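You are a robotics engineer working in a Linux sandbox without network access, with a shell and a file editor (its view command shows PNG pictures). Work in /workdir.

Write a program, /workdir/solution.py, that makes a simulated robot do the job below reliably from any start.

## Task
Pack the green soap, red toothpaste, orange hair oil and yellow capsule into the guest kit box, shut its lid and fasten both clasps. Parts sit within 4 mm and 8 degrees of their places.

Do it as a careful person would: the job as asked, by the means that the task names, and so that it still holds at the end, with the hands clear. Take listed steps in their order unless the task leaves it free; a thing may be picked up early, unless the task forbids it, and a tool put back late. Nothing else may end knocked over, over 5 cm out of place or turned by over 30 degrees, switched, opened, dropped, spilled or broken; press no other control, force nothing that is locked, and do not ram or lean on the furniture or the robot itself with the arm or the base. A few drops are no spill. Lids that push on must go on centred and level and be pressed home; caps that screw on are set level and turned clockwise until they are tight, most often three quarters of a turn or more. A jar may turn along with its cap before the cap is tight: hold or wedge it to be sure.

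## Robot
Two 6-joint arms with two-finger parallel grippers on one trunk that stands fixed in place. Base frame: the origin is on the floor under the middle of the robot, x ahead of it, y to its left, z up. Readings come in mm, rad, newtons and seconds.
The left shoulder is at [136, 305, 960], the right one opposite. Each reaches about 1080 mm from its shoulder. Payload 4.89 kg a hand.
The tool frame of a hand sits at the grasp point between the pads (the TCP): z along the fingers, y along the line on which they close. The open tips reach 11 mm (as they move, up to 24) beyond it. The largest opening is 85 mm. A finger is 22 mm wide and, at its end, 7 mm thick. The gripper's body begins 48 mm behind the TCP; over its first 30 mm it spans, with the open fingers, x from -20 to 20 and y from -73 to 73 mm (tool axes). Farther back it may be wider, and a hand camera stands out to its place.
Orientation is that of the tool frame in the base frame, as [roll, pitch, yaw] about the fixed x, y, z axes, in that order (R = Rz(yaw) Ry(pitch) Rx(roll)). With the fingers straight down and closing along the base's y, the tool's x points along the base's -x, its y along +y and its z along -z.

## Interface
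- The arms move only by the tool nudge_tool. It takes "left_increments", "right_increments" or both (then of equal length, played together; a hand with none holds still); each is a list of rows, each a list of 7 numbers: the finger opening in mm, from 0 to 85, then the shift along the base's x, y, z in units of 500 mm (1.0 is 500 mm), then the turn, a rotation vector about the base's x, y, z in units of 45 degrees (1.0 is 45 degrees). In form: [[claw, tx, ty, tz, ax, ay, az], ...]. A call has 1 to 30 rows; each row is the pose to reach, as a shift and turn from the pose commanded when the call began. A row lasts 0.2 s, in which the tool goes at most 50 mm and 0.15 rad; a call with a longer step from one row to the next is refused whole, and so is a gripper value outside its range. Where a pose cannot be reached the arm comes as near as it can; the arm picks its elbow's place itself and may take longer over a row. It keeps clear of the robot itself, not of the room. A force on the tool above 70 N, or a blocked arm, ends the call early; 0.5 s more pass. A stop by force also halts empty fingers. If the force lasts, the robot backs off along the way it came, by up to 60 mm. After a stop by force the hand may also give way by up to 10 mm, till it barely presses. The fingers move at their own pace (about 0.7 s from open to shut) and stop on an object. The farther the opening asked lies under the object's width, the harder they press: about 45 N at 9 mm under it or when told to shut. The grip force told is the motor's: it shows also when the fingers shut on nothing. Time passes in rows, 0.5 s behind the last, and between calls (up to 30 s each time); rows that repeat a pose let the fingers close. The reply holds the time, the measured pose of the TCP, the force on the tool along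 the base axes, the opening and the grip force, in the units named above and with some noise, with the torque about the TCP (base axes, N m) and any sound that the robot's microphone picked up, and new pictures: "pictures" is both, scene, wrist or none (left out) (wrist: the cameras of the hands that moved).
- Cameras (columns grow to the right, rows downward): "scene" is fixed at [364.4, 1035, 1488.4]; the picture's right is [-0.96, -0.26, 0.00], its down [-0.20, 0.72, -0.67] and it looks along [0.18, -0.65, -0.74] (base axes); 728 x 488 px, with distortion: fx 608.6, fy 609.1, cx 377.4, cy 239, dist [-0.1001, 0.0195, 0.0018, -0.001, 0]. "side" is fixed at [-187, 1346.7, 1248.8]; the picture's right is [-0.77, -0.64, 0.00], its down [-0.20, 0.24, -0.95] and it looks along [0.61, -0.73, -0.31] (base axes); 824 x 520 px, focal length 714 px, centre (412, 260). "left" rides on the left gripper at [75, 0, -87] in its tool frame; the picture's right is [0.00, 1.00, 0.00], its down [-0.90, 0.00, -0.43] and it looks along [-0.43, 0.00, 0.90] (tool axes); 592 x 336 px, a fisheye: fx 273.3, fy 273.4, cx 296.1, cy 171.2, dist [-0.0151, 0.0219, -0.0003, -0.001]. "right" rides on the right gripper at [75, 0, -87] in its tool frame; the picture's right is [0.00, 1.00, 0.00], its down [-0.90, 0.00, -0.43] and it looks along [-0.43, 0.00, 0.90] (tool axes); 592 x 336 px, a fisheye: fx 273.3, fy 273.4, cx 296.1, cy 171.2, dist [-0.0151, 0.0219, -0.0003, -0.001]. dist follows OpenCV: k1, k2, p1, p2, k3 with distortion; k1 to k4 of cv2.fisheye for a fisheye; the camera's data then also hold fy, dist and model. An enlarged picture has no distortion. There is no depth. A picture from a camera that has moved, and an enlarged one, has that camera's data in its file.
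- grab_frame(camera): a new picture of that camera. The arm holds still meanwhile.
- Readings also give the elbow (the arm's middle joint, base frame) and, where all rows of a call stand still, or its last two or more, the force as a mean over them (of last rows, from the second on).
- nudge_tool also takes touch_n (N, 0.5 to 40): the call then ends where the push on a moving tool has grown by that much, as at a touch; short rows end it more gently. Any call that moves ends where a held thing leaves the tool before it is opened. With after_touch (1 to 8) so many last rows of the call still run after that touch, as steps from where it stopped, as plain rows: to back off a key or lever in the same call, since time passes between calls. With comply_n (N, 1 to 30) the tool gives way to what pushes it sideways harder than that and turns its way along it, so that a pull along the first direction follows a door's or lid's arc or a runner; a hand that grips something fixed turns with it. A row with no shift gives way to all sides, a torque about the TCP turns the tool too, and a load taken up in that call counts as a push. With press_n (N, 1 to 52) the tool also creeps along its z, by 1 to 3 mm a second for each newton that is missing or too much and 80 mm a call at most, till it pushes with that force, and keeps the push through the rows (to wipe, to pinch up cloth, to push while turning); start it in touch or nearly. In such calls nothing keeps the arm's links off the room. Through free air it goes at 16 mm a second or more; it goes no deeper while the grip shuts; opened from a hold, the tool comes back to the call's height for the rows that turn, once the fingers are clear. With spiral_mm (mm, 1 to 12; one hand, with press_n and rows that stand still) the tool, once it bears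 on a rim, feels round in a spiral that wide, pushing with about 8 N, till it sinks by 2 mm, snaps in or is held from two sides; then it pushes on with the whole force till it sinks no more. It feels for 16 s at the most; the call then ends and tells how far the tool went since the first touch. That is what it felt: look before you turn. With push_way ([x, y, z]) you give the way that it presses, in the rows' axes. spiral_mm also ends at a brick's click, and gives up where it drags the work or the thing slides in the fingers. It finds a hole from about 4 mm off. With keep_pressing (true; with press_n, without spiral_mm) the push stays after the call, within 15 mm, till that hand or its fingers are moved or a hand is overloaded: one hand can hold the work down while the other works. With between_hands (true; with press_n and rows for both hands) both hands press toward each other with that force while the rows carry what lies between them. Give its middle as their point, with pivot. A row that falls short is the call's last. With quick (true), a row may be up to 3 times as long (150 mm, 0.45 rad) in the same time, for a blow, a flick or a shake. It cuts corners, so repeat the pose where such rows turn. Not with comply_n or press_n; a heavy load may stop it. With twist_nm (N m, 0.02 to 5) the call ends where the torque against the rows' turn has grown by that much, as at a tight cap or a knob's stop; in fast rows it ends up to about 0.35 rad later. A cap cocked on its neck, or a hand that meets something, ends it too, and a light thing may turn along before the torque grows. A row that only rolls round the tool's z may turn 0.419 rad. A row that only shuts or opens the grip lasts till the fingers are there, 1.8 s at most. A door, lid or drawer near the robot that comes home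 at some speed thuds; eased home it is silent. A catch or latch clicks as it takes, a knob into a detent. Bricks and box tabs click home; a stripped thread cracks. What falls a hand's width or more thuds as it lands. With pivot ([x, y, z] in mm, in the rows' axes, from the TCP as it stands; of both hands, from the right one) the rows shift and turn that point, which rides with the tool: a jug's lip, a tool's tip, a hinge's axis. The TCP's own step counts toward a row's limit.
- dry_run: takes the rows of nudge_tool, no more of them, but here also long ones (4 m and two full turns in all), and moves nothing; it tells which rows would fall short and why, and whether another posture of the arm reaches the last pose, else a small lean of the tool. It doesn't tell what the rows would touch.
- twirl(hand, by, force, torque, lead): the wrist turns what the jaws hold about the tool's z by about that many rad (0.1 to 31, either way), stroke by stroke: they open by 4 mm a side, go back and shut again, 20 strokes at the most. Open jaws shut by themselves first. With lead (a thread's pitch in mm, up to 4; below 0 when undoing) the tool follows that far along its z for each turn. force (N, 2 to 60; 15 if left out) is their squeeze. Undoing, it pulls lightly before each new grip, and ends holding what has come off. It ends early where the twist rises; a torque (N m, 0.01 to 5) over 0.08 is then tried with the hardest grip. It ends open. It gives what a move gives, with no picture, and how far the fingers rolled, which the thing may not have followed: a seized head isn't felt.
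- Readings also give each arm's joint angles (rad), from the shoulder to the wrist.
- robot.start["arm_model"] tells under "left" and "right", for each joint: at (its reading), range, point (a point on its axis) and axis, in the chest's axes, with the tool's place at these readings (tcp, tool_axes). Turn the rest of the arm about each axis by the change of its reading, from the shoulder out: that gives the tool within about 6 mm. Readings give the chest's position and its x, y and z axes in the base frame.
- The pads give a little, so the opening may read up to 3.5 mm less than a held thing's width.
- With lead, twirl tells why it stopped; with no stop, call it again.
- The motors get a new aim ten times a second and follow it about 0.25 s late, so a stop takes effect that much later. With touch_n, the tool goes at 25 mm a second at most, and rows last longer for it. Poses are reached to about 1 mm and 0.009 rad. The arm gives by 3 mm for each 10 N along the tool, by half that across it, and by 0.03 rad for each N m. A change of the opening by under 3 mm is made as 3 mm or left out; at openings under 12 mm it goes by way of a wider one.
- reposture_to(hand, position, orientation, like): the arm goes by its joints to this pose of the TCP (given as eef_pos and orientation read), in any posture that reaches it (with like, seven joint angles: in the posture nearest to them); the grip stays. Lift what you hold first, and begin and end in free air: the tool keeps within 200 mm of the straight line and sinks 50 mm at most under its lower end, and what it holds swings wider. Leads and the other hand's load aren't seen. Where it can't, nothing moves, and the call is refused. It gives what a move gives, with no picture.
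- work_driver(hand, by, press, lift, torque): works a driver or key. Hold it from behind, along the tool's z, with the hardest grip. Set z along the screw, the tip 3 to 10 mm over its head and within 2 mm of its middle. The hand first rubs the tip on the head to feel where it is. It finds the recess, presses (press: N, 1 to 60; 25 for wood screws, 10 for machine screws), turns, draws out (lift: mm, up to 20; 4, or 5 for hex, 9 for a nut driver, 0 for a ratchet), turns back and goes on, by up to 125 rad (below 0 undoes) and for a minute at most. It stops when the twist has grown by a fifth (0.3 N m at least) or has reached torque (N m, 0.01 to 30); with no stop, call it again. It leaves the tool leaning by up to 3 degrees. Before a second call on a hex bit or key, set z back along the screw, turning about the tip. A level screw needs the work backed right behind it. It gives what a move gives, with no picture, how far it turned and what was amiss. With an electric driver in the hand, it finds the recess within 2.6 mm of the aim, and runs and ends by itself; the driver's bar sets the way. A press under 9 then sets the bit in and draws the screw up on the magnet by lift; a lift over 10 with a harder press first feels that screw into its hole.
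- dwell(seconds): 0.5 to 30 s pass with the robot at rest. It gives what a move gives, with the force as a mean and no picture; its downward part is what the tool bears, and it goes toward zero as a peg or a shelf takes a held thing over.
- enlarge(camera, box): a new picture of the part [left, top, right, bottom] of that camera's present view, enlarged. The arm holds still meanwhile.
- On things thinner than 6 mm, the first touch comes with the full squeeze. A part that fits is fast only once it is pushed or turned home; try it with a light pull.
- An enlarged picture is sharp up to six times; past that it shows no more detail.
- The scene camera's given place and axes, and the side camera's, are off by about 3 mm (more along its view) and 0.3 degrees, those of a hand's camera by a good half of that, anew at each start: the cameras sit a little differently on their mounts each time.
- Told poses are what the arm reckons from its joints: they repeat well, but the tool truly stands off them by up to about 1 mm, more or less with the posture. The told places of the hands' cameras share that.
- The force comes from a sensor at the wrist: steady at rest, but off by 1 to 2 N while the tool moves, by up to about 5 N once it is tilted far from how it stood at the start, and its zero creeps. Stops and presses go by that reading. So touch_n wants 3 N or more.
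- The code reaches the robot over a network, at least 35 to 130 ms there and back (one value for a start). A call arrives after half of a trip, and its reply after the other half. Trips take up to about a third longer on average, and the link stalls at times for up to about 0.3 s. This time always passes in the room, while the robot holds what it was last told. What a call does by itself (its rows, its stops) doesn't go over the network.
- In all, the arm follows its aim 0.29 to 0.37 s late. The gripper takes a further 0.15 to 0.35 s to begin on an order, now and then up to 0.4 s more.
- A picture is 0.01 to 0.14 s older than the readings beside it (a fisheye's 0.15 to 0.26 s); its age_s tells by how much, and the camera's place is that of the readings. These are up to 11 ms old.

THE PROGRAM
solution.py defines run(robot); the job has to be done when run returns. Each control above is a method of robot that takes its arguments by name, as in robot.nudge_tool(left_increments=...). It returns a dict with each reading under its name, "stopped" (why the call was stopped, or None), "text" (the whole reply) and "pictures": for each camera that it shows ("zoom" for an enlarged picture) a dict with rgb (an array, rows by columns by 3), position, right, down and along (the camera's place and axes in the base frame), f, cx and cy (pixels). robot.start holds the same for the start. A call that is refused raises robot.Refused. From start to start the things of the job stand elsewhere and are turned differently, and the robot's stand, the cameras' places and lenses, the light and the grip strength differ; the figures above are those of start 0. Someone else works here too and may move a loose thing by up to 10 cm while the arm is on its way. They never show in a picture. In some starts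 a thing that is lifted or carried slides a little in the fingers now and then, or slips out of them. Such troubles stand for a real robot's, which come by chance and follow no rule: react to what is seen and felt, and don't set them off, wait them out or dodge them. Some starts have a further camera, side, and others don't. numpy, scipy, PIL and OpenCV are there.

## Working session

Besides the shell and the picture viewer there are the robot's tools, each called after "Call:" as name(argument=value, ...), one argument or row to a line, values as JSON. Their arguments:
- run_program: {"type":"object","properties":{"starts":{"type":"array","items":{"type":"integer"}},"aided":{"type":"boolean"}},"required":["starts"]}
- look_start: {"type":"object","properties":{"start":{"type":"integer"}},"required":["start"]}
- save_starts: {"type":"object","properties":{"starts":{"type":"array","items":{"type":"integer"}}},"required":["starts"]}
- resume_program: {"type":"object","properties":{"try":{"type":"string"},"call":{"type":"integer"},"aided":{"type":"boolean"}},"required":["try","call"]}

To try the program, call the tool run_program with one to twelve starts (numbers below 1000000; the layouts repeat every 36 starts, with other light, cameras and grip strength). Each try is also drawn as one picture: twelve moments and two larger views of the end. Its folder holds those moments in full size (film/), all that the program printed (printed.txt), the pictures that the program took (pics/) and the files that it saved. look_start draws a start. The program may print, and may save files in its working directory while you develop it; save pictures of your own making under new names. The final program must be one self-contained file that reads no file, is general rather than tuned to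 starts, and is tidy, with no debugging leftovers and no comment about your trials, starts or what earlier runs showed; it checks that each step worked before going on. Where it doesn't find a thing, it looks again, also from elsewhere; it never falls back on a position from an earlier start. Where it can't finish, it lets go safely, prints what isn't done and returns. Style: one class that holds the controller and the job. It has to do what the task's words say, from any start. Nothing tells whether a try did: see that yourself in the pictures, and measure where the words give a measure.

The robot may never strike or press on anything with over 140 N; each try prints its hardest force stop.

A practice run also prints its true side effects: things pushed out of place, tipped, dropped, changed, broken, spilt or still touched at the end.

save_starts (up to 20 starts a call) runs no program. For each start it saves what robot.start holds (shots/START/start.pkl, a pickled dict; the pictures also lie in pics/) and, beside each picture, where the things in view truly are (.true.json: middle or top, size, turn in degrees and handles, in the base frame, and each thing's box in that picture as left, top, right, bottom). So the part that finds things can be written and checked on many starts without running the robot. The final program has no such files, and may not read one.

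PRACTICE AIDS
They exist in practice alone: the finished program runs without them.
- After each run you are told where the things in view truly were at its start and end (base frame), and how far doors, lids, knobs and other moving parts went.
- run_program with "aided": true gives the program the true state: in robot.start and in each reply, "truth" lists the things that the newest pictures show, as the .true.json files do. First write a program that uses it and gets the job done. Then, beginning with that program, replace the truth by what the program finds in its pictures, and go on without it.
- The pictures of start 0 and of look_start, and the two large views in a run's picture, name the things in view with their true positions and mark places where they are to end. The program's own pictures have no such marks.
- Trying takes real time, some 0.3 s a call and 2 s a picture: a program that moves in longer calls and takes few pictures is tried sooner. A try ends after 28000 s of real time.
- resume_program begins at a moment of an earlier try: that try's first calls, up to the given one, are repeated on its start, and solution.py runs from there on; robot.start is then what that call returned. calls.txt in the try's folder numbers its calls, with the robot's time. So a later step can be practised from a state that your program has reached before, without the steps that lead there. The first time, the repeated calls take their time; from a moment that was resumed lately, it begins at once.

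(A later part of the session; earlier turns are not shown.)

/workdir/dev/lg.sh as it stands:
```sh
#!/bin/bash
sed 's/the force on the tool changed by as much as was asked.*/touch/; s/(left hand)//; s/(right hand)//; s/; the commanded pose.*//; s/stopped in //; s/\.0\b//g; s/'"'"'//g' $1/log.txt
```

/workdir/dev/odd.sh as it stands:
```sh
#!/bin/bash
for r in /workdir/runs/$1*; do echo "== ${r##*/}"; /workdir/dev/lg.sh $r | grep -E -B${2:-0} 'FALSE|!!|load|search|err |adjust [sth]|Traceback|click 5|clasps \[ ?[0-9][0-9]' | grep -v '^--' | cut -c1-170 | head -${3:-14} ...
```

Call:
run_program(
  starts=[939460,680480,98649,575758,902747,312204,47029,4118,175335,785500,695429,558342],
)

```text
start 939460: the program ran to its end; ended at 301 s after 156 calls; force stops 0; side effects: none; picture: runs/027_start939460/film.png
truly, at the start (base frame, mm): guest kit box middle [511.0, -24.0, 756.0], turned 26.0 degrees; red toothpaste carton middle [809.0, 210.0, 749.0], turned 50.0 degrees; green wrapped soap middle [729.0, 56.0, 748.0], turned -102.0 degrees; yellow coffee capsule middle [659.0, -70.0, 753.0], turned 91.0 degrees; orange hair oil bottle middle [598.0, 177.0, 748.0], turned -77.0 degrees; leaflet middle [883.0, -74.0, 873.0], turned -134.0 degrees; guest box lid middle [511.0, -23.0, 780.0], turned to -0.0 degrees (shut 0.0, open 170.0)
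truly, at the end (base frame, mm): guest kit box middle [515.0, -30.0, 756.0], turned 26.0 degrees; red toothpaste carton middle [521.0, -61.0, 753.0], turned 26.0 degrees; green wrapped soap middle [491.0, -36.0, 752.0], turned -154.0 degrees; yellow coffee capsule middle [548.0, 7.0, 757.0], turned 168.0 degrees; orange hair oil bottle middle [501.0, -40.0, 768.0], turned 26.0 degrees
truly, parts that move: guest box lid turns from 0 (shut) to 170 (open) degrees: -0 at the start, -0 to 124.2 on the way, -0 at the end; right clasp turns from 0 (shut) to 95 (open) degrees: 95 at the start, -0 to 95 on the way, -0 at the end; left clasp turns from 0 (shut) to 95 (open) degrees: 95 at the start, -0 to 95 on the way, -0 at the end
The guest kit is packed and fastened.

start 680480: the program ran to its end; ended at 322 s after 173 calls; force stops 0; side effects: none; picture: runs/027_start680480/film.png
truly, at the start (base frame, mm): guest kit box middle [732.0, 130.0, 756.0], turned -144.0 degrees; red toothpaste carton middle [797.0, 284.0, 749.0], turned -137.0 degrees; green wrapped soap middle [915.0, 176.0, 748.0], turned 47.0 degrees; yellow coffee capsule middle [595.0, -167.0, 753.0], turned 169.0 degrees; orange hair oil bottle middle [623.0, -20.0, 748.0], turned 177.0 degrees; left clasp middle [733.0, 201.0, 780.0], turned to 95.0 degrees (shut 0.0, open 95.0); guest box lid middle [733.0, 129.0, 780.0], turned to -0.0 degrees (shut 0.0, open 170.0); leaflet middle [871.0, -144.0, 873.0], turned -132.0 degrees
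truly, at the end (base frame, mm): guest kit box middle [732.0, 131.0, 756.0], turned -145.0 degrees; red toothpaste carton middle [722.0, 161.0, 753.0], turned -145.0 degrees; green wrapped soap middle [756.0, 142.0, 752.0], turned 35.0 degrees; yellow coffee capsule middle [706.0, 90.0, 757.0], turned -103.0 degrees; orange hair oil bottle middle [745.0, 143.0, 768.0], turned -145.0 degrees
truly, parts that move: left clasp turns from 0 (shut) to 95 (open) degrees: 95 at the start, -0 to 95 on the way, -0 at the end; guest box lid turns from 0 (shut) to 170 (open) degrees: -0 at the start, -0 to 124.4 on the way, -0 at the end; right clasp turns from 0 (shut) to 95 (open) degrees: 95 at the start, -0 to 95 on the way, -0 at the end
The guest kit is packed and fastened.

start 98649: the program ran to its end; ended at 292 s after 153 calls; force stops 0; side effects: none; picture: runs/027_start98649/film.png
truly, at the start (base frame, mm): guest kit box middle [739.0, 218.0, 756.0], turned 13.0 degrees; red toothpaste carton middle [925.0, 186.0, 749.0], turned -111.0 degrees; green wrapped soap middle [800.0, 48.0, 748.0], turned -141.0 degrees; yellow coffee capsule middle [719.0, -2.0, 753.0], turned -141.0 degrees; orange hair oil bottle middle [512.0, 33.0, 748.0], turned 12.0 degrees; guest box lid middle [738.0, 219.0, 780.0], turned to -0.0 degrees (shut 0.0, open 170.0); right clasp middle [792.0, 171.0, 780.0], turned to 95.0 degrees (shut 0.0, open 95.0); leaflet middle [947.0, -84.0, 873.0], turned -135.0 degrees
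truly, at the end (base frame, mm): guest kit box middle [741.0, 217.0, 756.0], turned 14.0 degrees; red toothpaste carton middle [741.0, 186.0, 753.0], turned -166.0 degrees; green wrapped soap middle [715.0, 216.0, 752.0], turned -166.0 degrees; yellow coffee capsule middle [780.0, 245.0, 757.0], turned -77.0 degrees; orange hair oil bottle middle [725.0, 210.0, 768.0], turned 14.0 degrees
truly, parts that move: guest box lid turns from 0 (shut) to 170 (open) degrees: -0 at the start, -0 to 124.4 on the way, -0 at the end; right clasp turns from 0 (shut) to 95 (open) degrees: 95 at the start, -0 to 95 on the way, -0 at the end; left clasp turns from 0 (shut) to 95 (open) degrees: 95 at the start, -0 to 95 on the way, -0 at the end
The guest kit is packed and fastened.

start 575758: the program ran to its end; ended at 332 s after 168 calls; force stops 0; side effects: none; picture: runs/027_start575758/film.png
truly, at the start (base frame, mm): guest kit box middle [674.0, -10.0, 756.0], turned -29.0 degrees; red toothpaste carton middle [736.0, 201.0, 749.0], turned 85.0 degrees; green wrapped soap middle [822.0, 88.0, 748.0], turned 5.0 degrees; yellow coffee capsule middle [616.0, -112.0, 753.0], turned -34.0 degrees; orange hair oil bottle middle [479.0, -63.0, 748.0], turned 130.0 degrees; leaflet middle [807.0, -182.0, 873.0], turned -134.0 degrees; guest box lid middle [675.0, -9.0, 780.0], turned to -0.0 degrees (shut 0.0, open 170.0)
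truly, at the end (base frame, mm): guest kit box middle [672.0, -8.0, 756.0], turned -30.0 degrees; red toothpaste carton middle [650.0, -30.0, 753.0], turned 150.0 degrees; green wrapped soap middle [652.0, 9.0, 752.0], turned 151.0 degrees; yellow coffee capsule middle [720.0, -14.0, 757.0], turned -13.0 degrees; orange hair oil bottle middle [655.0, -2.0, 768.0], turned -30.0 degrees
truly, parts that move: guest box lid turns from 0 (shut) to 170 (open) degrees: -0 at the start, -0 to 125.1 on the way, -0 at the end; left clasp turns from 0 (shut) to 95 (open) degrees: 95 at the start, -0 to 95 on the way, -0 at the end; right clasp turns from 0 (shut) to 95 (open) degrees: 95 at the start, -0 to 95 on the way, -0 at the end
The guest kit is packed and fastened.

start 902747: the program ran to its end; ended at 327 s after 178 calls; force stops 0; side effects: none; picture: runs/027_start902747/film.png
truly, at the start (base frame, mm): guest kit box middle [620.0, -600.0, 756.0], turned -179.0 degrees; red toothpaste carton middle [608.0, -413.0, 749.0], turned 55.0 degrees; green wrapped soap middle [771.0, -403.0, 748.0], turned -17.0 degrees; yellow coffee capsule middle [358.0, -411.0, 753.0], turned 120.0 degrees; orange hair oil bottle middle [371.0, -595.0, 748.0], turned 15.0 degrees; leaflet middle [583.0, -779.0, 873.0], turned 179.0 degrees; guest box lid middle [620.0, -602.0, 780.0], turned to -0.0 degrees (shut 0.0, open 170.0)
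truly, at the end (base frame, mm): guest kit box middle [624.0, -597.0, 756.0], turned -180.0 degrees; red toothpaste carton middle [632.0, -566.0, 753.0], turned 0.0 degrees; green wrapped soap middle [649.0, -600.0, 752.0], turned 0.0 degrees; yellow coffee capsule middle [579.0, -615.0, 757.0], turned 165.0 degrees; orange hair oil bottle middle [641.0, -594.0, 768.0], turned -180.0 degrees; right clasp middle [582.0, -549.0, 766.0], turned to -0.0 degrees (shut 0.0, open 95.0); ink pad middle [550.0, 580.0, 748.0], turned -90.0 degrees; packing slip pad middle [360.0, 650.0, 744.0], turned -94.0 degrees; guest box lid middle [624.0, -598.0, 780.0], turned to -0.0 degrees (shut 0.0, open 170.0)
truly, parts that move: guest box lid turns from 0 (shut) to 170 (open) degrees: -0 at the start, -0 to 125.2 on the way, -0 at the end; left clasp turns from 0 (shut) to 95 (open) degrees: 95 at the start, -0 to 95 on the way, -0 at the end; right clasp turns from 0 (shut) to 95 (open) degrees: 95 at the start, -0 to 95 on the way, -0 at the end
The guest kit is packed and fastened.

start 312204: the program ran to its end; ended at 357 s after 179 calls; force stops 0; side effects: none; picture: runs/027_start312204/film.png
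truly, at the start (base frame, mm): guest kit box middle [696.0, 88.0, 756.0], turned -88.0 degrees; red toothpaste carton middle [821.0, 23.0, 749.0], turned -153.0 degrees; green wrapped soap middle [949.0, 141.0, 748.0], turned -110.0 degrees; yellow coffee capsule middle [482.0, -24.0, 753.0], turned -6.0 degrees; orange hair oil bottle middle [593.0, -195.0, 748.0], turned 155.0 degrees; left clasp middle [638.0, 128.0, 780.0], turned to 95.0 degrees (shut 0.0, open 95.0); leaflet middle [876.0, -155.0, 873.0], turned -135.0 degrees; guest box lid middle [698.0, 88.0, 780.0], turned to -0.0 degrees (shut 0.0, open 170.0); right clasp middle [641.0, 44.0, 780.0], turned to 95.0 degrees (shut 0.0, open 95.0)
truly, at the end (base frame, mm): guest kit box middle [694.0, 87.0, 756.0], turned -88.0 degrees; red toothpaste carton middle [664.0, 95.0, 753.0], turned -88.0 degrees; green wrapped soap middle [698.0, 113.0, 752.0], turned -88.0 degrees; yellow coffee capsule middle [714.0, 43.0, 757.0], turned -37.0 degrees; orange hair oil bottle middle [690.0, 104.0, 768.0], turned -88.0 degrees
truly, parts that move: left clasp turns from 0 (shut) to 95 (open) degrees: 95 at the start, -0 to 95 on the way, -0 at the end; guest box lid turns from 0 (shut) to 170 (open) degrees: -0 at the start, -0 to 124.5 on the way, -0 at the end; right clasp turns from 0 (shut) to 95 (open) degrees: 95 at the start, -0 to 95 on the way, -0 at the end
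The guest kit is packed and fastened.

start 47029: the program ran to its end; ended at 307 s after 167 calls; force stops 0; side effects: none; picture: runs/027_start47029/film.png
truly, at the start (base frame, mm): guest kit box middle [817.0, 103.0, 756.0], turned -49.0 degrees; red toothpaste carton middle [756.0, 242.0, 749.0], turned -135.0 degrees; green wrapped soap middle [900.0, 235.0, 748.0], turned 2.0 degrees; yellow coffee capsule middle [684.0, -60.0, 753.0], turned -68.0 degrees; orange hair oil bottle middle [649.0, 48.0, 748.0], turned 59.0 degrees; leaflet middle [927.0, -78.0, 873.0], turned -136.0 degrees; guest box lid middle [818.0, 104.0, 780.0], turned to -0.0 degrees (shut 0.0, open 170.0)
truly, at the end (base frame, mm): guest kit box middle [818.0, 104.0, 756.0], turned -49.0 degrees; red toothpaste carton middle [790.0, 91.0, 753.0], turned 131.0 degrees; green wrapped soap middle [806.0, 127.0, 752.0], turned -49.0 degrees; yellow coffee capsule middle [861.0, 83.0, 757.0], turned -67.0 degrees; orange hair oil bottle middle [805.0, 116.0, 768.0], turned -50.0 degrees
truly, parts that move: guest box lid turns from 0 (shut) to 170 (open) degrees: -0 at the start, -0 to 124.1 on the way, -0 at the end; right clasp turns from 0 (shut) to 95 (open) degrees: 95 at the start, -0 to 95 on the way, -0 at the end; left clasp turns from 0 (shut) to 95 (open) degrees: 95 at the start, -0 to 95 on the way, -0 at the end
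The guest kit is packed and fastened.

start 4118: the program ran to its end; ended at 329 s after 168 calls; force stops 0; side effects: none; picture: runs/027_start4118/film.png
truly, at the start (base frame, mm): guest kit box middle [556.0, 46.0, 756.0], turned -65.0 degrees; red toothpaste carton middle [811.0, 313.0, 749.0], turned -36.0 degrees; green wrapped soap middle [783.0, 97.0, 748.0], turned -178.0 degrees; yellow coffee capsule middle [447.0, -44.0, 753.0], turned -132.0 degrees; orange hair oil bottle middle [650.0, -41.0, 748.0], turned -148.0 degrees; right clasp middle [522.0, -16.0, 780.0], turned to 95.0 degrees (shut 0.0, open 95.0); guest box lid middle [557.0, 47.0, 780.0], turned to -0.0 degrees (shut 0.0, open 170.0); left clasp middle [486.0, 60.0, 780.0], turned to 95.0 degrees (shut 0.0, open 95.0); leaflet middle [845.0, -99.0, 873.0], turned -136.0 degrees
truly, at the end (base frame, mm): guest kit box middle [557.0, 48.0, 756.0], turned -65.0 degrees; red toothpaste carton middle [526.0, 43.0, 753.0], turned -65.0 degrees; green wrapped soap middle [551.0, 72.0, 752.0], turned -65.0 degrees; yellow coffee capsule middle [593.0, 15.0, 757.0], turned -143.0 degrees; orange hair oil bottle middle [547.0, 62.0, 768.0], turned -65.0 degrees
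truly, parts that move: right clasp turns from 0 (shut) to 95 (open) degrees: 95 at the start, -0 to 95 on the way, -0 at the end; guest box lid turns from 0 (shut) to 170 (open) degrees: -0 at the start, -0 to 125.2 on the way, -0 at the end; left clasp turns from 0 (shut) to 95 (open) degrees: 95 at the start, -0 to 95 on the way, -0 at the end
The guest kit is packed and fastened.

start 175335: the program ran to its end; ended at 360 s after 193 calls; force stops 0; side effects: none; picture: runs/027_start175335/film.png
truly, at the start (base frame, mm): guest kit box middle [714.0, -10.0, 756.0], turned 63.0 degrees; red toothpaste carton middle [791.0, 119.0, 749.0], turned -59.0 degrees; green wrapped soap middle [965.0, 164.0, 748.0], turned 13.0 degrees; yellow coffee capsule middle [587.0, -143.0, 753.0], turned -75.0 degrees; orange hair oil bottle middle [555.0, 66.0, 748.0], turned 51.0 degrees; leaflet middle [847.0, -138.0, 873.0], turned -133.0 degrees; guest box lid middle [712.0, -9.0, 780.0], turned to -0.0 degrees (shut 0.0, open 170.0)
truly, at the end (base frame, mm): guest kit box middle [712.0, -7.0, 756.0], turned 64.0 degrees; red toothpaste carton middle [735.0, -28.0, 753.0], turned -116.0 degrees; green wrapped soap middle [696.0, -28.0, 752.0], turned 64.0 degrees; yellow coffee capsule middle [714.0, 42.0, 757.0], turned -138.0 degrees; orange hair oil bottle middle [706.0, -24.0, 768.0], turned 64.0 degrees
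truly, parts that move: guest box lid turns from 0 (shut) to 170 (open) degrees: -0 at the start, -0 to 124.2 on the way, -0 at the end; right clasp turns from 0 (shut) to 95 (open) degrees: 95 at the start, -0 to 95 on the way, -0 at the end; left clasp turns from 0 (shut) to 95 (open) degrees: 95 at the start, -0 to 95 on the way, -0 at the end
The guest kit is packed and fastened.

start 785500: the program ran to its end; ended at 306 s after 167 calls; force stops 0; side effects: none; picture: runs/027_start785500/film.png
truly, at the start (base frame, mm): guest kit box middle [671.0, 160.0, 756.0], turned 66.0 degrees; red toothpaste carton middle [731.0, 371.0, 749.0], turned -133.0 degrees; green wrapped soap middle [817.0, 254.0, 748.0], turned 58.0 degrees; yellow coffee capsule middle [493.0, 108.0, 753.0], turned 49.0 degrees; orange hair oil bottle middle [482.0, -17.0, 748.0], turned -160.0 degrees; leaflet middle [813.0, -52.0, 873.0], turned -132.0 degrees; guest box lid middle [670.0, 161.0, 780.0], turned to -0.0 degrees (shut 0.0, open 170.0); right clasp middle [740.0, 175.0, 780.0], turned to 95.0 degrees (shut 0.0, open 95.0)
truly, at the end (base frame, mm): guest kit box middle [672.0, 160.0, 756.0], turned 64.0 degrees; red toothpaste carton middle [695.0, 140.0, 753.0], turned -115.0 degrees; green wrapped soap middle [657.0, 139.0, 752.0], turned 65.0 degrees; yellow coffee capsule middle [675.0, 209.0, 757.0], turned -15.0 degrees; orange hair oil bottle middle [667.0, 144.0, 768.0], turned 64.0 degrees
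truly, parts that move: guest box lid turns from 0 (shut) to 170 (open) degrees: -0 at the start, -0 to 124.1 on the way, -0 at the end; right clasp turns from 0 (shut) to 95 (open) degrees: 95 at the start, -0 to 95 on the way, -0 at the end; left clasp turns from 0 (shut) to 95 (open) degrees: 95 at the start, -0 to 95 on the way, -0 at the end
The guest kit is packed and fastened.

start 695429: the program ran to its end; ended at 416 s after 204 calls; force stops 0; side effects: none; picture: runs/027_start695429/film.png
truly, at the start (base frame, mm): guest kit box middle [661.0, -75.0, 756.0], turned -168.0 degrees; red toothpaste carton middle [863.0, 287.0, 749.0], turned -25.0 degrees; green wrapped soap middle [1009.0, 177.0, 748.0], turned 131.0 degrees; yellow coffee capsule middle [690.0, 199.0, 753.0], turned -54.0 degrees; orange hair oil bottle middle [759.0, 147.0, 748.0], turned -144.0 degrees; guest box lid middle [661.0, -77.0, 780.0], turned to -0.0 degrees (shut 0.0, open 170.0); leaflet middle [895.0, -124.0, 873.0], turned -137.0 degrees
truly, at the end (base frame, mm): guest kit box middle [659.0, -73.0, 756.0], turned -169.0 degrees; red toothpaste carton middle [661.0, -43.0, 753.0], turned 11.0 degrees; green wrapped soap middle [685.0, -73.0, 752.0], turned -169.0 degrees; yellow coffee capsule middle [618.0, -100.0, 757.0], turned 9.0 degrees; orange hair oil bottle middle [676.0, -67.0, 768.0], turned -168.0 degrees
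truly, parts that move: guest box lid turns from 0 (shut) to 170 (open) degrees: -0 at the start, -0 to 125.3 on the way, -0 at the end; left clasp turns from 0 (shut) to 95 (open) degrees: 95 at the start, -0 to 95 on the way, -0 at the end; right clasp turns from 0 (shut) to 95 (open) degrees: 95 at the start, -0 to 95 on the way, -0 at the end
fill: stopped in row 18 (left hand): the held thing left the tool; the commanded pose is now the measured one
The guest kit is packed and fastened.

start 558342: the program ran to its end; ended at 279 s after 160 calls; force stops 0; side effects: none; picture: runs/027_start558342/film.png
truly, at the start (base frame, mm): guest kit box middle [620.0, -586.0, 756.0], turned -107.0 degrees; red toothpaste carton middle [658.0, -405.0, 749.0], turned 28.0 degrees; green wrapped soap middle [864.0, -479.0, 748.0], turned 98.0 degrees; yellow coffee capsule middle [377.0, -573.0, 753.0], turned 30.0 degrees; orange hair oil bottle middle [518.0, -390.0, 748.0], turned -26.0 degrees; guest box lid middle [622.0, -586.0, 780.0], turned to -0.0 degrees (shut 0.0, open 170.0)
truly, at the end (base frame, mm): guest kit box middle [616.0, -584.0, 756.0], turned -106.0 degrees; red toothpaste carton middle [590.0, -569.0, 753.0], turned 73.0 degrees; green wrapped soap middle [628.0, -561.0, 752.0], turned 74.0 degrees; yellow coffee capsule middle [622.0, -633.0, 757.0], turned -21.0 degrees; orange hair oil bottle middle [618.0, -566.0, 768.0], turned -106.0 degrees; left clasp middle [582.0, -530.0, 766.0], turned to -0.0 degrees (shut 0.0, open 95.0); packing slip pad middle [410.0, 650.0, 744.0], turned -94.0 degrees; guest box lid middle [618.0, -584.0, 780.0], turned to -0.0 degrees (shut 0.0, open 170.0); ink pad middle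 [600.0, 580.0, 748.0], turned -90.0 degrees
truly, parts that move: guest box lid turns from 0 (shut) to 170 (open) degrees: -0 at the start, -0 to 124.5 on the way, -0 at the end; left clasp turns from 0 (shut) to 95 (open) degrees: 95 at the start, -0 to 95 on the way, -0 at the end; right clasp turns from 0 (shut) to 95 (open) degrees: 95 at the start, -0 to 95 on the way, -0 at the end
The guest kit is packed and fastened.
```

```bash
cd /workdir; dev/odd.sh 027 0 40 | grep -vE 'err \[ ?-?[01]?\.?[0-9]* +-?[01]?\.?[0-9]* +-?[01]\.[0-9]* ?\]' | cut -c1-120; grep -hE 'cpu [0-9]+ .+|HIGH [a-z ]+ [0-9]{3}|OPEN|Error' /tmp/fj?.txt | cut -c1-220; wc -l /tmp/fj?.txt
```

```text
== 027_start175335
     271.3 err [0.7 0.  2.4] F [-0.8 -1.   0.3] w 29.6
     310.6 err [-0.7 -0.1 -2.4] F [ 0.6 -2.1 21. ] w 64.8 heard: click
== 027_start312204
     149.8 err [-0.4 -1.1  2. ] F [-0.1  0.1 -0.2] w 50.4
== 027_start4118
== 027_start47029
  #14 see_item FALSE
== 027_start558342
== 027_start575758
== 027_start680480
== 027_start695429
  #24 see_item FALSE
     216.1 err [  0.6 -37.   -0.4] F [ 0.3 -0.4  0.6] w 17.7 row 18 : the held thing left the tool
  !! travel row 18 : the held thing left the tool
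search_item toothpaste l t 230
  #33 see_item FALSE
== 027_start785500
     231 err [ 0.5 -1.3  2. ] F [ 0.2 -1.3 -0.7] w 30
== 027_start902747
  #13 see_item FALSE
     150.5 err [-0.2  0.1 -4.1] F [-0.5  0.4  1.8] w 43.9 row 5 : touch
     151.7 err [ 0.1 -0.4 -4.1] F [-0.6  0.4  1.1] w 43.9 row 2 : touch
     152.9 err [ 0.1 -0.4 -4.1] F [-0.5  0.4  1.6] w 43.9 row 3 : touch
== 027_start939460
== 027_start98649
  36 /tmp/fj1.txt
   0 /tmp/fj2.txt
  36 total
```

```bash
cd /workdir && dev/build.sh && python dev/lint.py; wc -l solution.py; cat /tmp/fj2.txt | tail -20; cat dev/fin.py; cat dev/build.sh
```

```text
1584 solution.py
unused __init__
undefined attrs set() uncalled {'run', '__init__'}
1584 solution.py
"stdin: start bx by byaw  paste x y yaw  soap x y yaw  capsule x y  bottle x y yaw (from the run's reply)"
import sys,numpy as np
for l in sys.stdin:
    v=list(map(float,l.split())); a=np.radians(v[3]); R=np.array([[np.cos(a),np.sin(a)],[-np.sin(a),np.cos(a)]]); o=[]
    for i,pl,per in ((4,(-8,-31.4),180),(7,(-25.2,3.9),180),(10,(45.1,17),0),(12,(-17.5,-4),360)):
        e=R@(np.array(v[i:i+2])-v[1:3])-(0,1.5)-pl; o.append(f'{np.hypot(*e):.1f}'+(f'/{(v[i+2]-v[3]+per/2)%per-per/2:.0f}' if per else ''))
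    print(int(v[0]),*o)
#!/bin/bash
cd /workdir; cat src/{a_head,a_vis,b_motion,c_see,c_fit,c_things,d_job}.py > solution.py
[ -n "$1" ] && cat dev/tail_debug.py >> solution.py
[ -n "$2" ] && { echo "MODE, SEED = '$2', ${3:-0}" >> solution.py; cat dev/tail_drop.py >> solution.py; }
python -m py_compile solution.py && wc -l solution.py
```

```bash
cd /workdir && sed -n 1,520p solution.py
```

```text
"""Pack the guest kit box as its leaflet shows, shut the lid and fasten both clasps.

Lengths are in mm and angles in degrees. A pose is a 4 x 4 matrix. The frame of a
thing lies in the middle of its underside, with x along its length; the y axis of
the box points to its hinge.
"""
from contextlib import suppress
from itertools import filterfalse, permutations, product
from types import SimpleNamespace as Record

import cv2
import numpy as np
from numpy.linalg import inv, norm
from scipy import ndimage
from scipy.spatial.transform import Rotation

TABLE = 740.0
TABLE_COLOUR = np.array([0.85, 1.0, 1.08])

# The hands: their height over the table when they look, that of a load, and the most that they lean with one.
HANDS = ("left", "right")
DOWN = np.diag([-1.0, 1.0, -1.0, 1.0])
CRUISE = 190.0
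CARRY = 42.0
LEAN = 48.0

# The box in its own frame: three heights, the hinge, the x of each clasp and two angles of the lid.
FLOOR = 3.5
RIM = 31.0
LID_TOP = 41.4
HINGE = np.array([0.0, 47.5, 32.0])
CLASPS = (42.0, -42.0)
HALF_OPEN = 65.0
OPEN = 124.0

# The white edges of the clear box: half length, half width, corner radius, height.
BODY_LINES = ((69.6, 41.5, 7.5, 1.0), (74.1, 46.0, 11.0, 30.4))
LID_LINES = ((56.7, 30.6, 3.0, 41.0), (73.1, 45.0, 10.5, 40.5), (74.9, 46.8, 12.0, 32.4))

# The items in packing order.
#   hue, saturation: the range of its colour, and the least that counts
#   place: where it belongs in the box
#   entry, release, heading: where it passes the rim, where it is let go, and the hand's turn there
#   middle, tips: where the fingertips take it, along its length and over its underside
#   jaws: the openings to approach, to squeeze, that holding it reads, and to let go
# There is no room for a finger between the walls and the capsule or the toothpaste, so the
# one is pushed the last of the way, and the other is let go into its slot from the rim.
ITEMS = {
    "capsule": Record(size=(50, 50, 27), hue=(33, 60), saturation=0.48,
                      place=(45.1, 17.0, FLOOR), entry=(29.0, 7.0), release=(29.0, 7.0, FLOOR), heading=52,
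                      middle=0, tips=5.0, jaws=(68, 38, 40.5, 50)),
    "soap": Record(size=(88, 45, 16), hue=(64, 145), saturation=0.24,
                   place=(-25.2, 3.9, FLOOR), entry=(-23.8, 3.6), release=(-25.4, 3.6, FLOOR), heading=0,
                   middle=0, tips=5.0, jaws=(65, 40, 44.8, 48)),
    "toothpaste": Record(size=(110, 21, 19), hue=(-25, 18), saturation=0.24,
                         place=(-8.0, -31.4, FLOOR), entry=(-8.0, -29.0), release=(-8.0, -31.6, 20.5), heading=0,
                         middle=0, tips=12.0, jaws=(45, 18, 20.7, 30)),
    "hair oil": Record(size=(105, 27, 17), hue=(16, 35), saturation=0.48,
                       place=(-17.5, -4.0, 19.5), entry=(-15.4, -5.5), release=(-17.2, -4.8, 19.5), heading=0,
                       middle=-10, tips=4.5, jaws=(50, 24, 27.2, 33)),
}

# The jaws for an overturned capsule, which is taken by its brim.
BRIM_JAWS = (68, 46, 49.5, 57)

# Where the leaflet pictures each item: along the sheet from its middle, and up from its foot.
LEAFLET_MARKS = {
    "toothpaste": ((76, 43), (98, 43), (119, 43), (140, 43), (162, 43), (-78, 69), (-45, 57), (-15, 46), (-67, 177)),
    "capsule": ((156, 87), (176, 87), (166, 77), (166, 97), (15, 68)),
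    "soap": ((75, 87), (105, 87), (130, 87), (-63, 191)),
}


def shift(x=0.0, y=0.0, z=0.0):
    pose = np.eye(4)
    pose[:3, 3] = x, y, z
    return pose


def spin(x=0.0, y=0.0, z=0.0):
    pose = np.eye(4)
    pose[:3, :3] = cv2.Rodrigues(np.radians([x, y, z]))[0]
    return pose


def on_table(x, y, yaw):
    return shift(x, y, TABLE) @ spin(z=yaw)


def apply(pose, points):
    return np.asarray(points, float) @ pose[:3, :3].T + pose[:3, 3]


def yaw_of(pose):
    return np.degrees(np.arctan2(pose[1, 0], pose[0, 0]))


def tilt_of(pose):
    return np.degrees(np.arccos(np.clip(pose[2, 2], -1, 1)))


def wrap(angle, period=360):
    return (angle + period / 2) % period - period / 2


def unit(vectors):
    return vectors / (norm(vectors, axis=-1, keepdims=True) + 1e-9)


def between(start, end):
    """The shift and the rotation vector that lead from one pose to another."""
    turn = Rotation.from_matrix(end[:3, :3] @ start[:3, :3].T)
    return end[:3, 3] - start[:3, 3], turn.as_rotvec(degrees=True)


def distance(points, block):
    """How far points lie outside a block, which is (pose, low corner, high corner); inside it is negative."""
    pose, low, high = block
    local = apply(inv(pose), points)
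    outside = np.maximum(np.array(low) - local, local - high)
    return norm(np.maximum(outside, 0), axis=-1) + np.minimum(outside.max(-1), 0)


def tip_reach(width):
    """How far the fingertips stand beyond the TCP at this opening."""
    return np.sqrt(57.5 ** 2 - (width / 2 - 5.5) ** 2) - 33


def lid_pose(angle):
    return shift(*HINGE) @ spin(x=-angle) @ shift(*-HINGE)


def outline(half_x, half_y, radius, z, spacing=4.0):
    """A rounded rectangle as short segments, anticlockwise."""
    angles = np.radians([90 * corner + step for corner in range(4) for step in range(0, 91, 10)])
    signs = np.repeat([(1, 1), (-1, 1), (-1, -1), (1, -1)], 10, axis=0)
    polygon = signs * (half_x - radius, half_y - radius) + radius * np.c_[np.cos(angles), np.sin(angles)]
    return segments(np.c_[polygon, np.full(40, z)], spacing)


def segments(polygon, spacing):
    """A closed polygon cut into segments of about equal length."""
    ring = np.vstack([polygon, polygon[:1]])
    way = np.r_[0, np.cumsum(norm(np.diff(ring, axis=0), axis=1))]
    stops = np.linspace(0, way[-1], int(way[-1] / spacing) + 1)
    points = np.stack([np.interp(stops, way, column) for column in ring.T], 1)
    return np.stack([points[:-1], points[1:]], 1)


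def corners(*spans):
    return np.array(list(product(*spans)), float)


def coloured_hull(name):
    """Points whose convex hull is the coloured part of an item."""
    around = np.radians(np.arange(0, 360, 15))
    cos, sin = np.cos(around), np.sin(around)
    if name == "capsule":
        return np.vstack([np.c_[r * cos, r * sin, z + 0 * cos] for r, z in ((24.9, 0.5), (18, 15), (14, 23), (9, 27))])
    if name == "soap":
        return np.vstack([corners((-44.3, 44.3), (-20.9, 20.9), (8,)), corners((-29, 29), (-18.5, 18.5), (1, 15))])
    if name == "toothpaste":
        return np.vstack([corners((-55, 55), (-10.5, 10.5), (19,)), corners((-53, 53), (-10.5, 10.5), (0,))])
    cos, sin = np.sign(cos) * abs(cos) ** 0.6, np.sign(sin) * abs(sin) ** 0.6
    sections = ((-52.3, 11, 6), (-49, 13.1, 8), (9, 13.3, 8), (19, 11.4, 7), (31, 5.5, 4))
    return np.vstack([np.c_[x + 0 * cos, a * cos, 8.5 + b * sin] for x, a, b in sections])


def grid(centre, reach, step):
    """Points at the centre's height, on a square grid round it."""
    span = np.arange(-reach, reach + step / 2, step)
    return centre + corners(span, span, (0,))


def ramp(values, width):
    return np.clip(values / width + 0.5, 0, 1)


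def project(view, local):
    """The pixels of points that are given in the camera's frame."""
    return local[..., :2] / np.maximum(local[..., 2:], 1.0) * view.f + view.centre


def sample(image, pixels):
    flat = np.clip(pixels, -9, 9999).astype(np.float32).reshape(len(pixels), -1, 2)
    return cv2.remap(image, flat, None, cv2.INTER_LINEAR).reshape(pixels.shape[:-1] + image.shape[2:])


def tumbled(yaw, tilt):
    """The pose of the capsule when it is tipped about its middle, which is at the origin."""
    return spin(z=yaw) @ spin(y=tilt) @ shift(z=-ITEMS["capsule"].size[2] / 2)


def nudged(pose, change):
    """A pose changed in its own frame by x, y, yaw and, if given, z, roll and pitch."""
    x, y, yaw, z, roll, pitch = np.r_[change, np.zeros(6 - len(change))]
    return pose @ shift(x, y, z) @ spin(roll, pitch, yaw)


class GuestKitPacker:
    """The controller and the job. A step that did not work raises RuntimeError."""

    def __init__(self, robot):
        self.robot = robot
        self.readings = dict(robot.start)
        self.cameras = robot.start["pictures"]
        chest = np.array(robot.start["chest position"], float)
        self.shoulder = {hand: chest + robot.start["arm_model"][hand]["point"][0] for hand in HANDS}
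        self.mount = {hand: inv(self.tool(hand)) @ self.camera_pose(self.cameras[hand]) for hand in HANDS}
        self.mount_error = {}
        self.gains = dict.fromkeys(self.cameras, (40, 1))
        self.grip = dict.fromkeys(HANDS, 85.0)
        self.packer, self.hand = HANDS
        self.leaflet = self.box = self.station = self.held = self.fallen = None
        self.table_map = np.zeros((240, 140), bool)
        self.lid = 0.0
        self.folds = dict.fromkeys(CLASPS, 95.0)
        self.items = {}
        self.slid = np.zeros(2)
        self.undone = [f"packing the {name}" for name in ITEMS] + ["shutting the lid", "fastening the clasps"]

    # Moving

    def tool(self, hand=None):
        hand = hand or self.hand
        pose = shift(*self.readings[f"{hand}_eef_pos"])
        pose[:3, :3] = Rotation.from_euler("xyz", self.readings[f"{hand}_orientation"]).as_matrix()
        return pose

    def width(self):
        return self.readings[f"{self.hand}_width"]

    def follow(self, poses, grip=None, step=45.0, turn=8.0, hold=0, **options):
        """Move straight from pose to pose; returns why the move stopped early, if it did."""
        if grip is not None:
            self.grip[self.hand] = float(grip)
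        origin = last = self.tool()
        rows = []
        for pose in poses:
            offset, rotation = between(last, pose)
            count = int(max(1, np.ceil(max(norm(offset) / step, norm(rotation) / turn) - 0.01)))
            for part in np.arange(1, count + 1) / count:
                row = spin(*rotation * part) @ last
                row[:3, 3] = last[:3, 3] + offset * part
                rows.append(row)
            last = pose
        rows += rows[-1:] * hold
        for first in range(0, len(rows), 30):
            batch = rows[first:first + 30]
            steps = [between(origin, row) for row in batch]
            increments = [np.r_[self.grip[self.hand], d / 500, r / 45].tolist() for d, r in steps]
            self.readings.update(self.robot.nudge_tool(**{f"{self.hand}_increments": increments}, **options))
            if self.readings["stopped"]:
                break
            origin = batch[-1]
        return self.readings["stopped"]

    def move(self, *poses, **options):
        """A move that has to arrive."""
        stopped = self.follow(poses, **options)
        offset, rotation = between(self.tool(), poses[-1])
        if stopped or norm(offset) > 5 or norm(rotation) > 3:
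            raise RuntimeError(stopped or "the hand fell short")

    def feel(self, pose, step, force):
        """Move down to a pose till a touch that comes twice at one height; returns whether there was one."""
        height = np.inf
        while self.follow([pose], step=step, touch_n=force):
            if self.held and self.width() < self.grip[self.hand] + 0.7:
                raise RuntimeError(f"the {self.held.name} slipped")
            if self.tool()[2, 3] > height - 1:
                return True
            height, step = self.tool()[2, 3], min(step, 2)
        return False

    def lower(self, pose, slack=2.0):
        """Move down to a pose gently; a touch more than slack above it is a failure."""
        if self.follow([pose], step=5, touch_n=5) and self.tool()[2, 3] > pose[2, 3] + 1:
            self.feel(pose, 3, 5)
        if self.tool()[2, 3] > pose[2, 3] + slack:
            raise RuntimeError("the hand met something on its way down")

    def jaws(self, width):
        self.follow([self.tool()], grip=width, hold=3)

    def rise(self, height):
        self.move(shift(z=height) @ self.tool(), step=15)

    def travel(self, goal, grip=None):
        """Go to a pose round whatever stands in the way."""
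        grip = self.grip[self.hand] if grip is None else grip
        self.move(*self.route(goal, grip), grip=grip, hold=1)

    def park(self):
        """Lift the hand and draw it in before its shoulder."""
        outward = np.sign(self.shoulder[self.hand][1])
        rest = shift(*self.shoulder[self.hand] + (320, 10 * outward, 150)) @ DOWN
        if self.leaflet is None:
            self.follow([shift(z=max(0, rest[2, 3] - self.tool()[2, 3])) @ self.tool(), rest], hold=1)
        else:
            self.travel(rest, 85)

    def use(self, hand):
        if hand != self.hand:
            self.park()
            self.hand = hand

    # Reach and room

    def posture(self, hand, poses):
        """The elbow-up inverse kinematics of a stack of tool poses."""
        shoulder = self.shoulder[hand]
        sideways = -134 * np.sign(shoulder[1])
        across, along = poses[:, :3, 0], poses[:, :3, 2]
        wrist = poses[:, :3, 3] - 242 * along
        x, y, _ = (wrist - shoulder).T
        azimuth = np.arctan2(y, x) - np.arcsin(np.clip(sideways / np.hypot(x, y), -1, 1))
        ahead = np.stack([np.cos(azimuth), np.sin(azimuth), 0 * x], 1)
        normal = np.cross((0, 0, 1), ahead)
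        link = unit(np.cross(along, normal))
        forearm = wrist - 100 * link - sideways * normal - shoulder
        span = norm(forearm, axis=1)
        slope = (np.arctan2(forearm[:, 2], (forearm * ahead).sum(1))
                 + np.arccos(np.clip((425 ** 2 + span ** 2 - 392 ** 2) / (850 * span), -1, 1)))
        elbow = 425 * (np.cos(slope)[:, None] * ahead + np.outer(np.sin(slope), (0, 0, 1)))
        roll = np.arctan2((np.cross(link, across) * along).sum(1), -(link * across).sum(1))
        links = [wrist - 100 * link] + [shoulder + forearm + (elbow - forearm) * k / 5 for k in range(6)]
        return Record(azimuth=np.degrees(azimuth), roll=np.degrees(roll), span=span, links=np.stack(links, 1))

    def spheres(self, hand, poses, width, load=None):
        """Centres (pose by sphere) and radii of spheres that cover the hand, its load and the arm."""
        half, tip = width / 2, tip_reach(width)
        finger = [(7, half + 4, tip - 4, 4), (4, half + 8, tip - 18, 9), (0, half + 13, tip - 34, 14),
                  (0, half + 19, tip - 50, 16), (0, 46 + half / 3, -62, 18)]
        balls = [(a * x, b * y, z, r) for x, y, z, r in finger for a in (1, -1)[:1 + (x > 0)] for b in (1, -1)]
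        balls += [(0, 0, -90, 42), (0, 0, -135, 45), (0, 0, -185, 45), (0, 0, -242, 58),
                  (78, 0, -95, 28), (50, 0, -120, 22), (-48, 0, -115, 26)]
        if load:
            length, breadth, _ = ITEMS[load.name].size
            spots = corners(np.linspace(8 - length / 2, length / 2 - 8, 4), (8 - breadth / 2, breadth / 2 - 8), (10,))
            balls += [(*spot, 10) for spot in apply(load.pose, spots)]
        balls = np.array(balls)
        centres = balls[:, :3] @ poses[:, :3, :3].transpose(0, 2, 1) + poses[:, None, :3, 3]
        links = self.posture(hand, poses).links
        return np.concatenate([centres, links], 1), np.r_[balls[:, 3], 62, 70, 48, 48, 48, 55, 75]

    def room(self, poses, width, blocks, hand=None, load=None):
        """For each tool pose, the least margin to the arm's limits, the other arm and the blocks."""
        hand, poses = hand or self.hand, np.array(poses)
        arm = self.posture(hand, poses)
        centres, radii = self.spheres(hand, poses, width, load)
        margins = [812 - arm.span, arm.span - 160, 2 * (171 - abs(arm.roll))]
        return np.min(margins + [(distance(centres, block) - radii).min(1) for block in blocks], axis=0)

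    def fixed_blocks(self, hand=None):
        """The leaflet, the wall behind it and the resting arm."""
        idle = self.shoulder[HANDS[(hand or self.hand) == HANDS[0]]]
        return [(self.leaflet @ spin(x=60), (-220, -5, -12), (220, 315, 8)),
                (self.leaflet, (-220, 60, 0), (220, 200, 100)),
                (self.leaflet, (-2000, 200, -500), (2000, 900, 2000)),
                (shift(*idle), (100, -115, 120), (390, 115, 500))]

    def box_blocks(self, box, lid):
        """The box and its lid with the clasps; a half-open lid has one of them folded in."""
        return [(box, (-76, -48, 0), (76, 50, 32)),
                (box @ lid_pose(lid), (-77, -70, 31), (77, 48, 43)),
                (box @ lid_pose(lid), (34, -64, 18), (50, -46, 36))]

    def hollow_box_blocks(self):
        """The walls of the box and its lid."""
        walls = [(self.box @ spin(z=turn), low, high) for turn in (0, 180)
                 for low, high in (((-75, 43.5, 0), (75, 47, RIM)), ((71.5, -47, 0), (75, 47, RIM)))]
        return walls + self.box_blocks(self.box, self.lid)[1:]

    def item_blocks(self, but=None):
        sizes = {name: np.array(ITEMS[name].size) for name in self.items if name != but}
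        return [(self.items[name], size * (-0.5, -0.5, 0) - 2, size * (0.5, 0.5, 1) + 2)
                for name, size in sizes.items()]

    def all_blocks(self, but=None):
        box = [] if self.box is None else self.box_blocks(self.box, self.lid)
        return self.fixed_blocks() + box + self.item_blocks(but)

    def roomiest(self, options, width, blocks, hand=None):
        """Of several lists of poses, the first with ample room, else the one with most: index and room."""
        rooms = [min(12, self.room(poses, width, blocks, hand).min()) for poses in options]
        return int(np.argmax(rooms)), max(rooms)

    def choose(self, options, width, what):
        """Of several lists of poses in the box's frame, the one to work with."""
        index, room = self.roomiest([self.box @ poses for poses in options], width, self.fixed_blocks())
        if room < -4:
            raise RuntimeError(f"there is no room to {what}")
        return options[index]

    def path(self, start, goal, bends, shares):
        """Rows from start over bends to goal, with these shares of the turn done at the bends."""
        ends = np.array([start, goal])
        arm = self.posture(self.hand, ends)
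        axes = np.cross((0, 0, -1), ends[:, :3, 2])
        leans = unit(axes) * np.degrees(np.arccos(np.clip(-ends[:, 2, 2:3], -1, 1)))
        first, last = (yaw_of(spin(*-lean) @ end @ DOWN) for lean, end in zip(leans, ends))
        by_joints = np.diff(arm.roll + arm.azimuth)[0]
        turn = by_joints + wrap(last - first - by_joints)
        keys = np.c_[np.vstack([start[:3, 3], *bends, goal[:3, 3]]), np.r_[0, shares, 1]]
        steps = np.diff(keys, axis=0)
        sweep = np.hypot(turn, norm(leans[1] - leans[0]))
        counts = np.ceil(np.maximum(norm(steps[:, :3], axis=1) / (24 if self.held else 44),
                                    steps[:, 3] * sweep / (6 if self.held else 7.5)) + 1e-6)
        times = np.r_[0, np.cumsum(counts)]
        rows = np.stack([np.interp(np.arange(1, times[-1] + 1), times, column) for column in keys.T], 1)
        share = rows[:, 3:]
        rotations = (Rotation.from_rotvec(leans[0] + share * (leans[1] - leans[0]), degrees=True)
                     * Rotation.from_rotvec((first + share * turn) * (0, 0, 1), degrees=True))
        poses = np.tile(np.eye(4), (len(rows), 1, 1))
        poses[:, :3, :3], poses[:, :3, 3] = rotations.as_matrix() @ DOWN[:3, :3], rows[:, :3]
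        return poses

    def plans(self, start, goal):
        """Ways from one pose to another as (bends, shares), the shortest first; a load stays low over bare table."""
        a, b = start[:3, 3], goal[:3, 3]
        middle = (a + b) / 2 if self.box is None else self.box[:3, 3]
        ring = [middle[:2] + radius * spin(z=angle)[:2, 0]
                for radius in (110, 160, 210, 270) for angle in range(0, 360, 30)]
        detours = [[]] + [[spot] for spot in ring]
        detours += [pair for pair in permutations(ring if self.held else ring[24:36], 2)
                    if 100 < norm(pair[0] - pair[1]) < 260]
        risk = np.zeros(self.table_map.shape)
        if self.held:
            blocks = self.box_blocks(self.box, self.lid) + self.item_blocks(self.held.name)
            risk = np.maximum(0, 3 - self.inland(blocks) / 14) + np.maximum(0, 20 - self.inland() / 2.5)
        level = max(a[2], b[2])
        plans = []
        for height in {level, level + 15, level + 90, max(level, TABLE + CRUISE), max(level, TABLE + 320)}:
            raised = np.array([shift(z=height - pose[2, 3]) @ pose for pose in (start, goal)])
            excess = self.posture(self.hand, raised).span - 805
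            drawn_in = np.clip(1.4 * excess, 0, height - np.array([a[2], b[2]]))
            ends = raised[:, :2, 3] + drawn_in[:, None] * unit(self.shoulder[self.hand][:2] - raised[:, :2, 3])
            for detour in detours:
                bends = np.array([(*spot, height) for spot in [ends[0], *detour, ends[1]]])
                lengths = norm(np.diff(np.vstack([a, bends, b]), axis=0), axis=1) + 1
                cost = lengths.sum() + lengths[1:-1] @ risk[self.cell(np.linspace(bends[:-1], bends[1:], 16))].mean(1)
                cost += 20 * (height - level) * bool(self.held)
                even = np.r_[0, np.cumsum(lengths[1:-1])] / np.cumsum(lengths[1:-1])[-1]
                plans.append((cost, bends, even))
                if detour:
                    plans += [(cost + 30, bends, np.ceil(even)), (cost + 30, bends, np.floor(even))]
        return [plan[1:] for plan in sorted(plans, key=lambda plan: plan[0])]

    def route(self, goal, grip):
        """The rows of the first clear way to a pose."""
        start = self.tool()
        blocks = self.all_blocks(self.held and self.held.name)
        width = max(grip, self.width())
        at_ends = self.room([start, goal], width, blocks, load=self.held)
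        best, most = None, -np.inf
        for bends, shares in self.plans(start, goal):
            poses = self.path(start, goal, bends, shares)
            away = norm(poses[:, None, :3, 3] - np.array([start, goal])[:, :3, 3], axis=2)
            wanted = np.minimum(6, (at_ends - 2 + 0.04 * away).min(1))
            spare = (self.room(poses, width, blocks, load=self.held) - wanted).min()
            if spare > most:
                best, most = poses, spare
            if spare >= 0:
                break
        if most < -6:
            raise RuntimeError("there is no clear way for the hand")
        return best
    # Pictures

    def camera_pose(self, picture):
        pose = shift(*picture["position"])
        pose[:3, :3] = np.transpose([picture["right"], picture["down"], picture["along"]])
        return pose

    def look(self, camera, points=None, with_leaflet=False):
        """A new view, enlarged to hold these points. The leaflet's pictures of the items are left out of it."""
        lens = self.cameras[camera]
        size = np.array(lens["rgb"].shape[1::-1])
        low, high = np.zeros(2), size
        if points is not None:
            pose = self.tool(camera) @ self.mount[camera] if camera in HANDS else self.camera_pose(lens)
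            local = apply(inv(pose), points)
            angle = np.arctan2(norm(local[:, :2], axis=1), local[:, 2])
            radius = np.minimum(angle, 0.9) if camera in HANDS else np.tan(np.minimum(angle, 1.2))
            pixels = unit(local[:, :2]) * radius[:, None] * lens["f"] + (lens["cx"], lens["cy"])
            low = np.clip(pixels.min(0), 0, size - 100)
            high = np.clip(pixels.max(0), low + 100, size)
        reply = self.robot.enlarge(camera=camera, box=[int(value) for value in (*low, *high)])
        view = self.view_of(camera, reply["pictures"]["zoom"])
        if not with_leaflet:
            self.hide(view, apply(self.leaflet @ spin(x=60), corners((-215, 215), range(8, 330, 20), (0,))))
        return view

    def view_of(self, camera, picture):
        """A picture with its camera, its colours, and the mask of what the robot does not hide."""
        rgb = np.asarray(picture["rgb"], np.float32)
        view = Record(pose=self.camera_pose(picture) @ self.mount_error.get(camera, np.eye(4)), f=picture["f"],
                      centre=np.array([picture["cx"], picture["cy"]]) - 0.5, rgb=rgb,
                      free=np.ones(rgb.shape[:2], np.uint8))
        for hand in HANDS:
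            if hand == camera:
                self.hide_fingers(view, hand)
            elif camera not in HANDS:
                centres, radii = self.spheres(hand, self.tool(hand)[None], 85)
                for centre, radius in zip(centres[0], radii):
                    self.hide(view, centre + 0.8 * radius * corners(*[(-1, 1)] * 3))
        self.set_colours(view, 1 if self.leaflet is None else self.balance(camera, view))
        return view

    def balance(self, camera, view):
        """The gains that undo a camera's colour cast, from the view that showed it the most bare table."""
        points = apply(self.leaflet, corners(range(-400, 281, 10), range(-340, -10, 10), (0,)))
        if self.box is not None:
            points = points[norm(points - self.box[:3, 3], axis=1) > 95]
        pixels = project(view, apply(inv(view.pose), points))
        pixels = pixels[sample(view.free, pixels) > 0]
        if len(pixels) > self.gains[camera][0]:
            gains = TABLE_COLOUR / (np.median(sample(view.rgb, pixels), axis=0) + 0.1)
            self.gains[camera] = len(pixels), np.clip(gains / gains[1], 0.7, 1.4)
```

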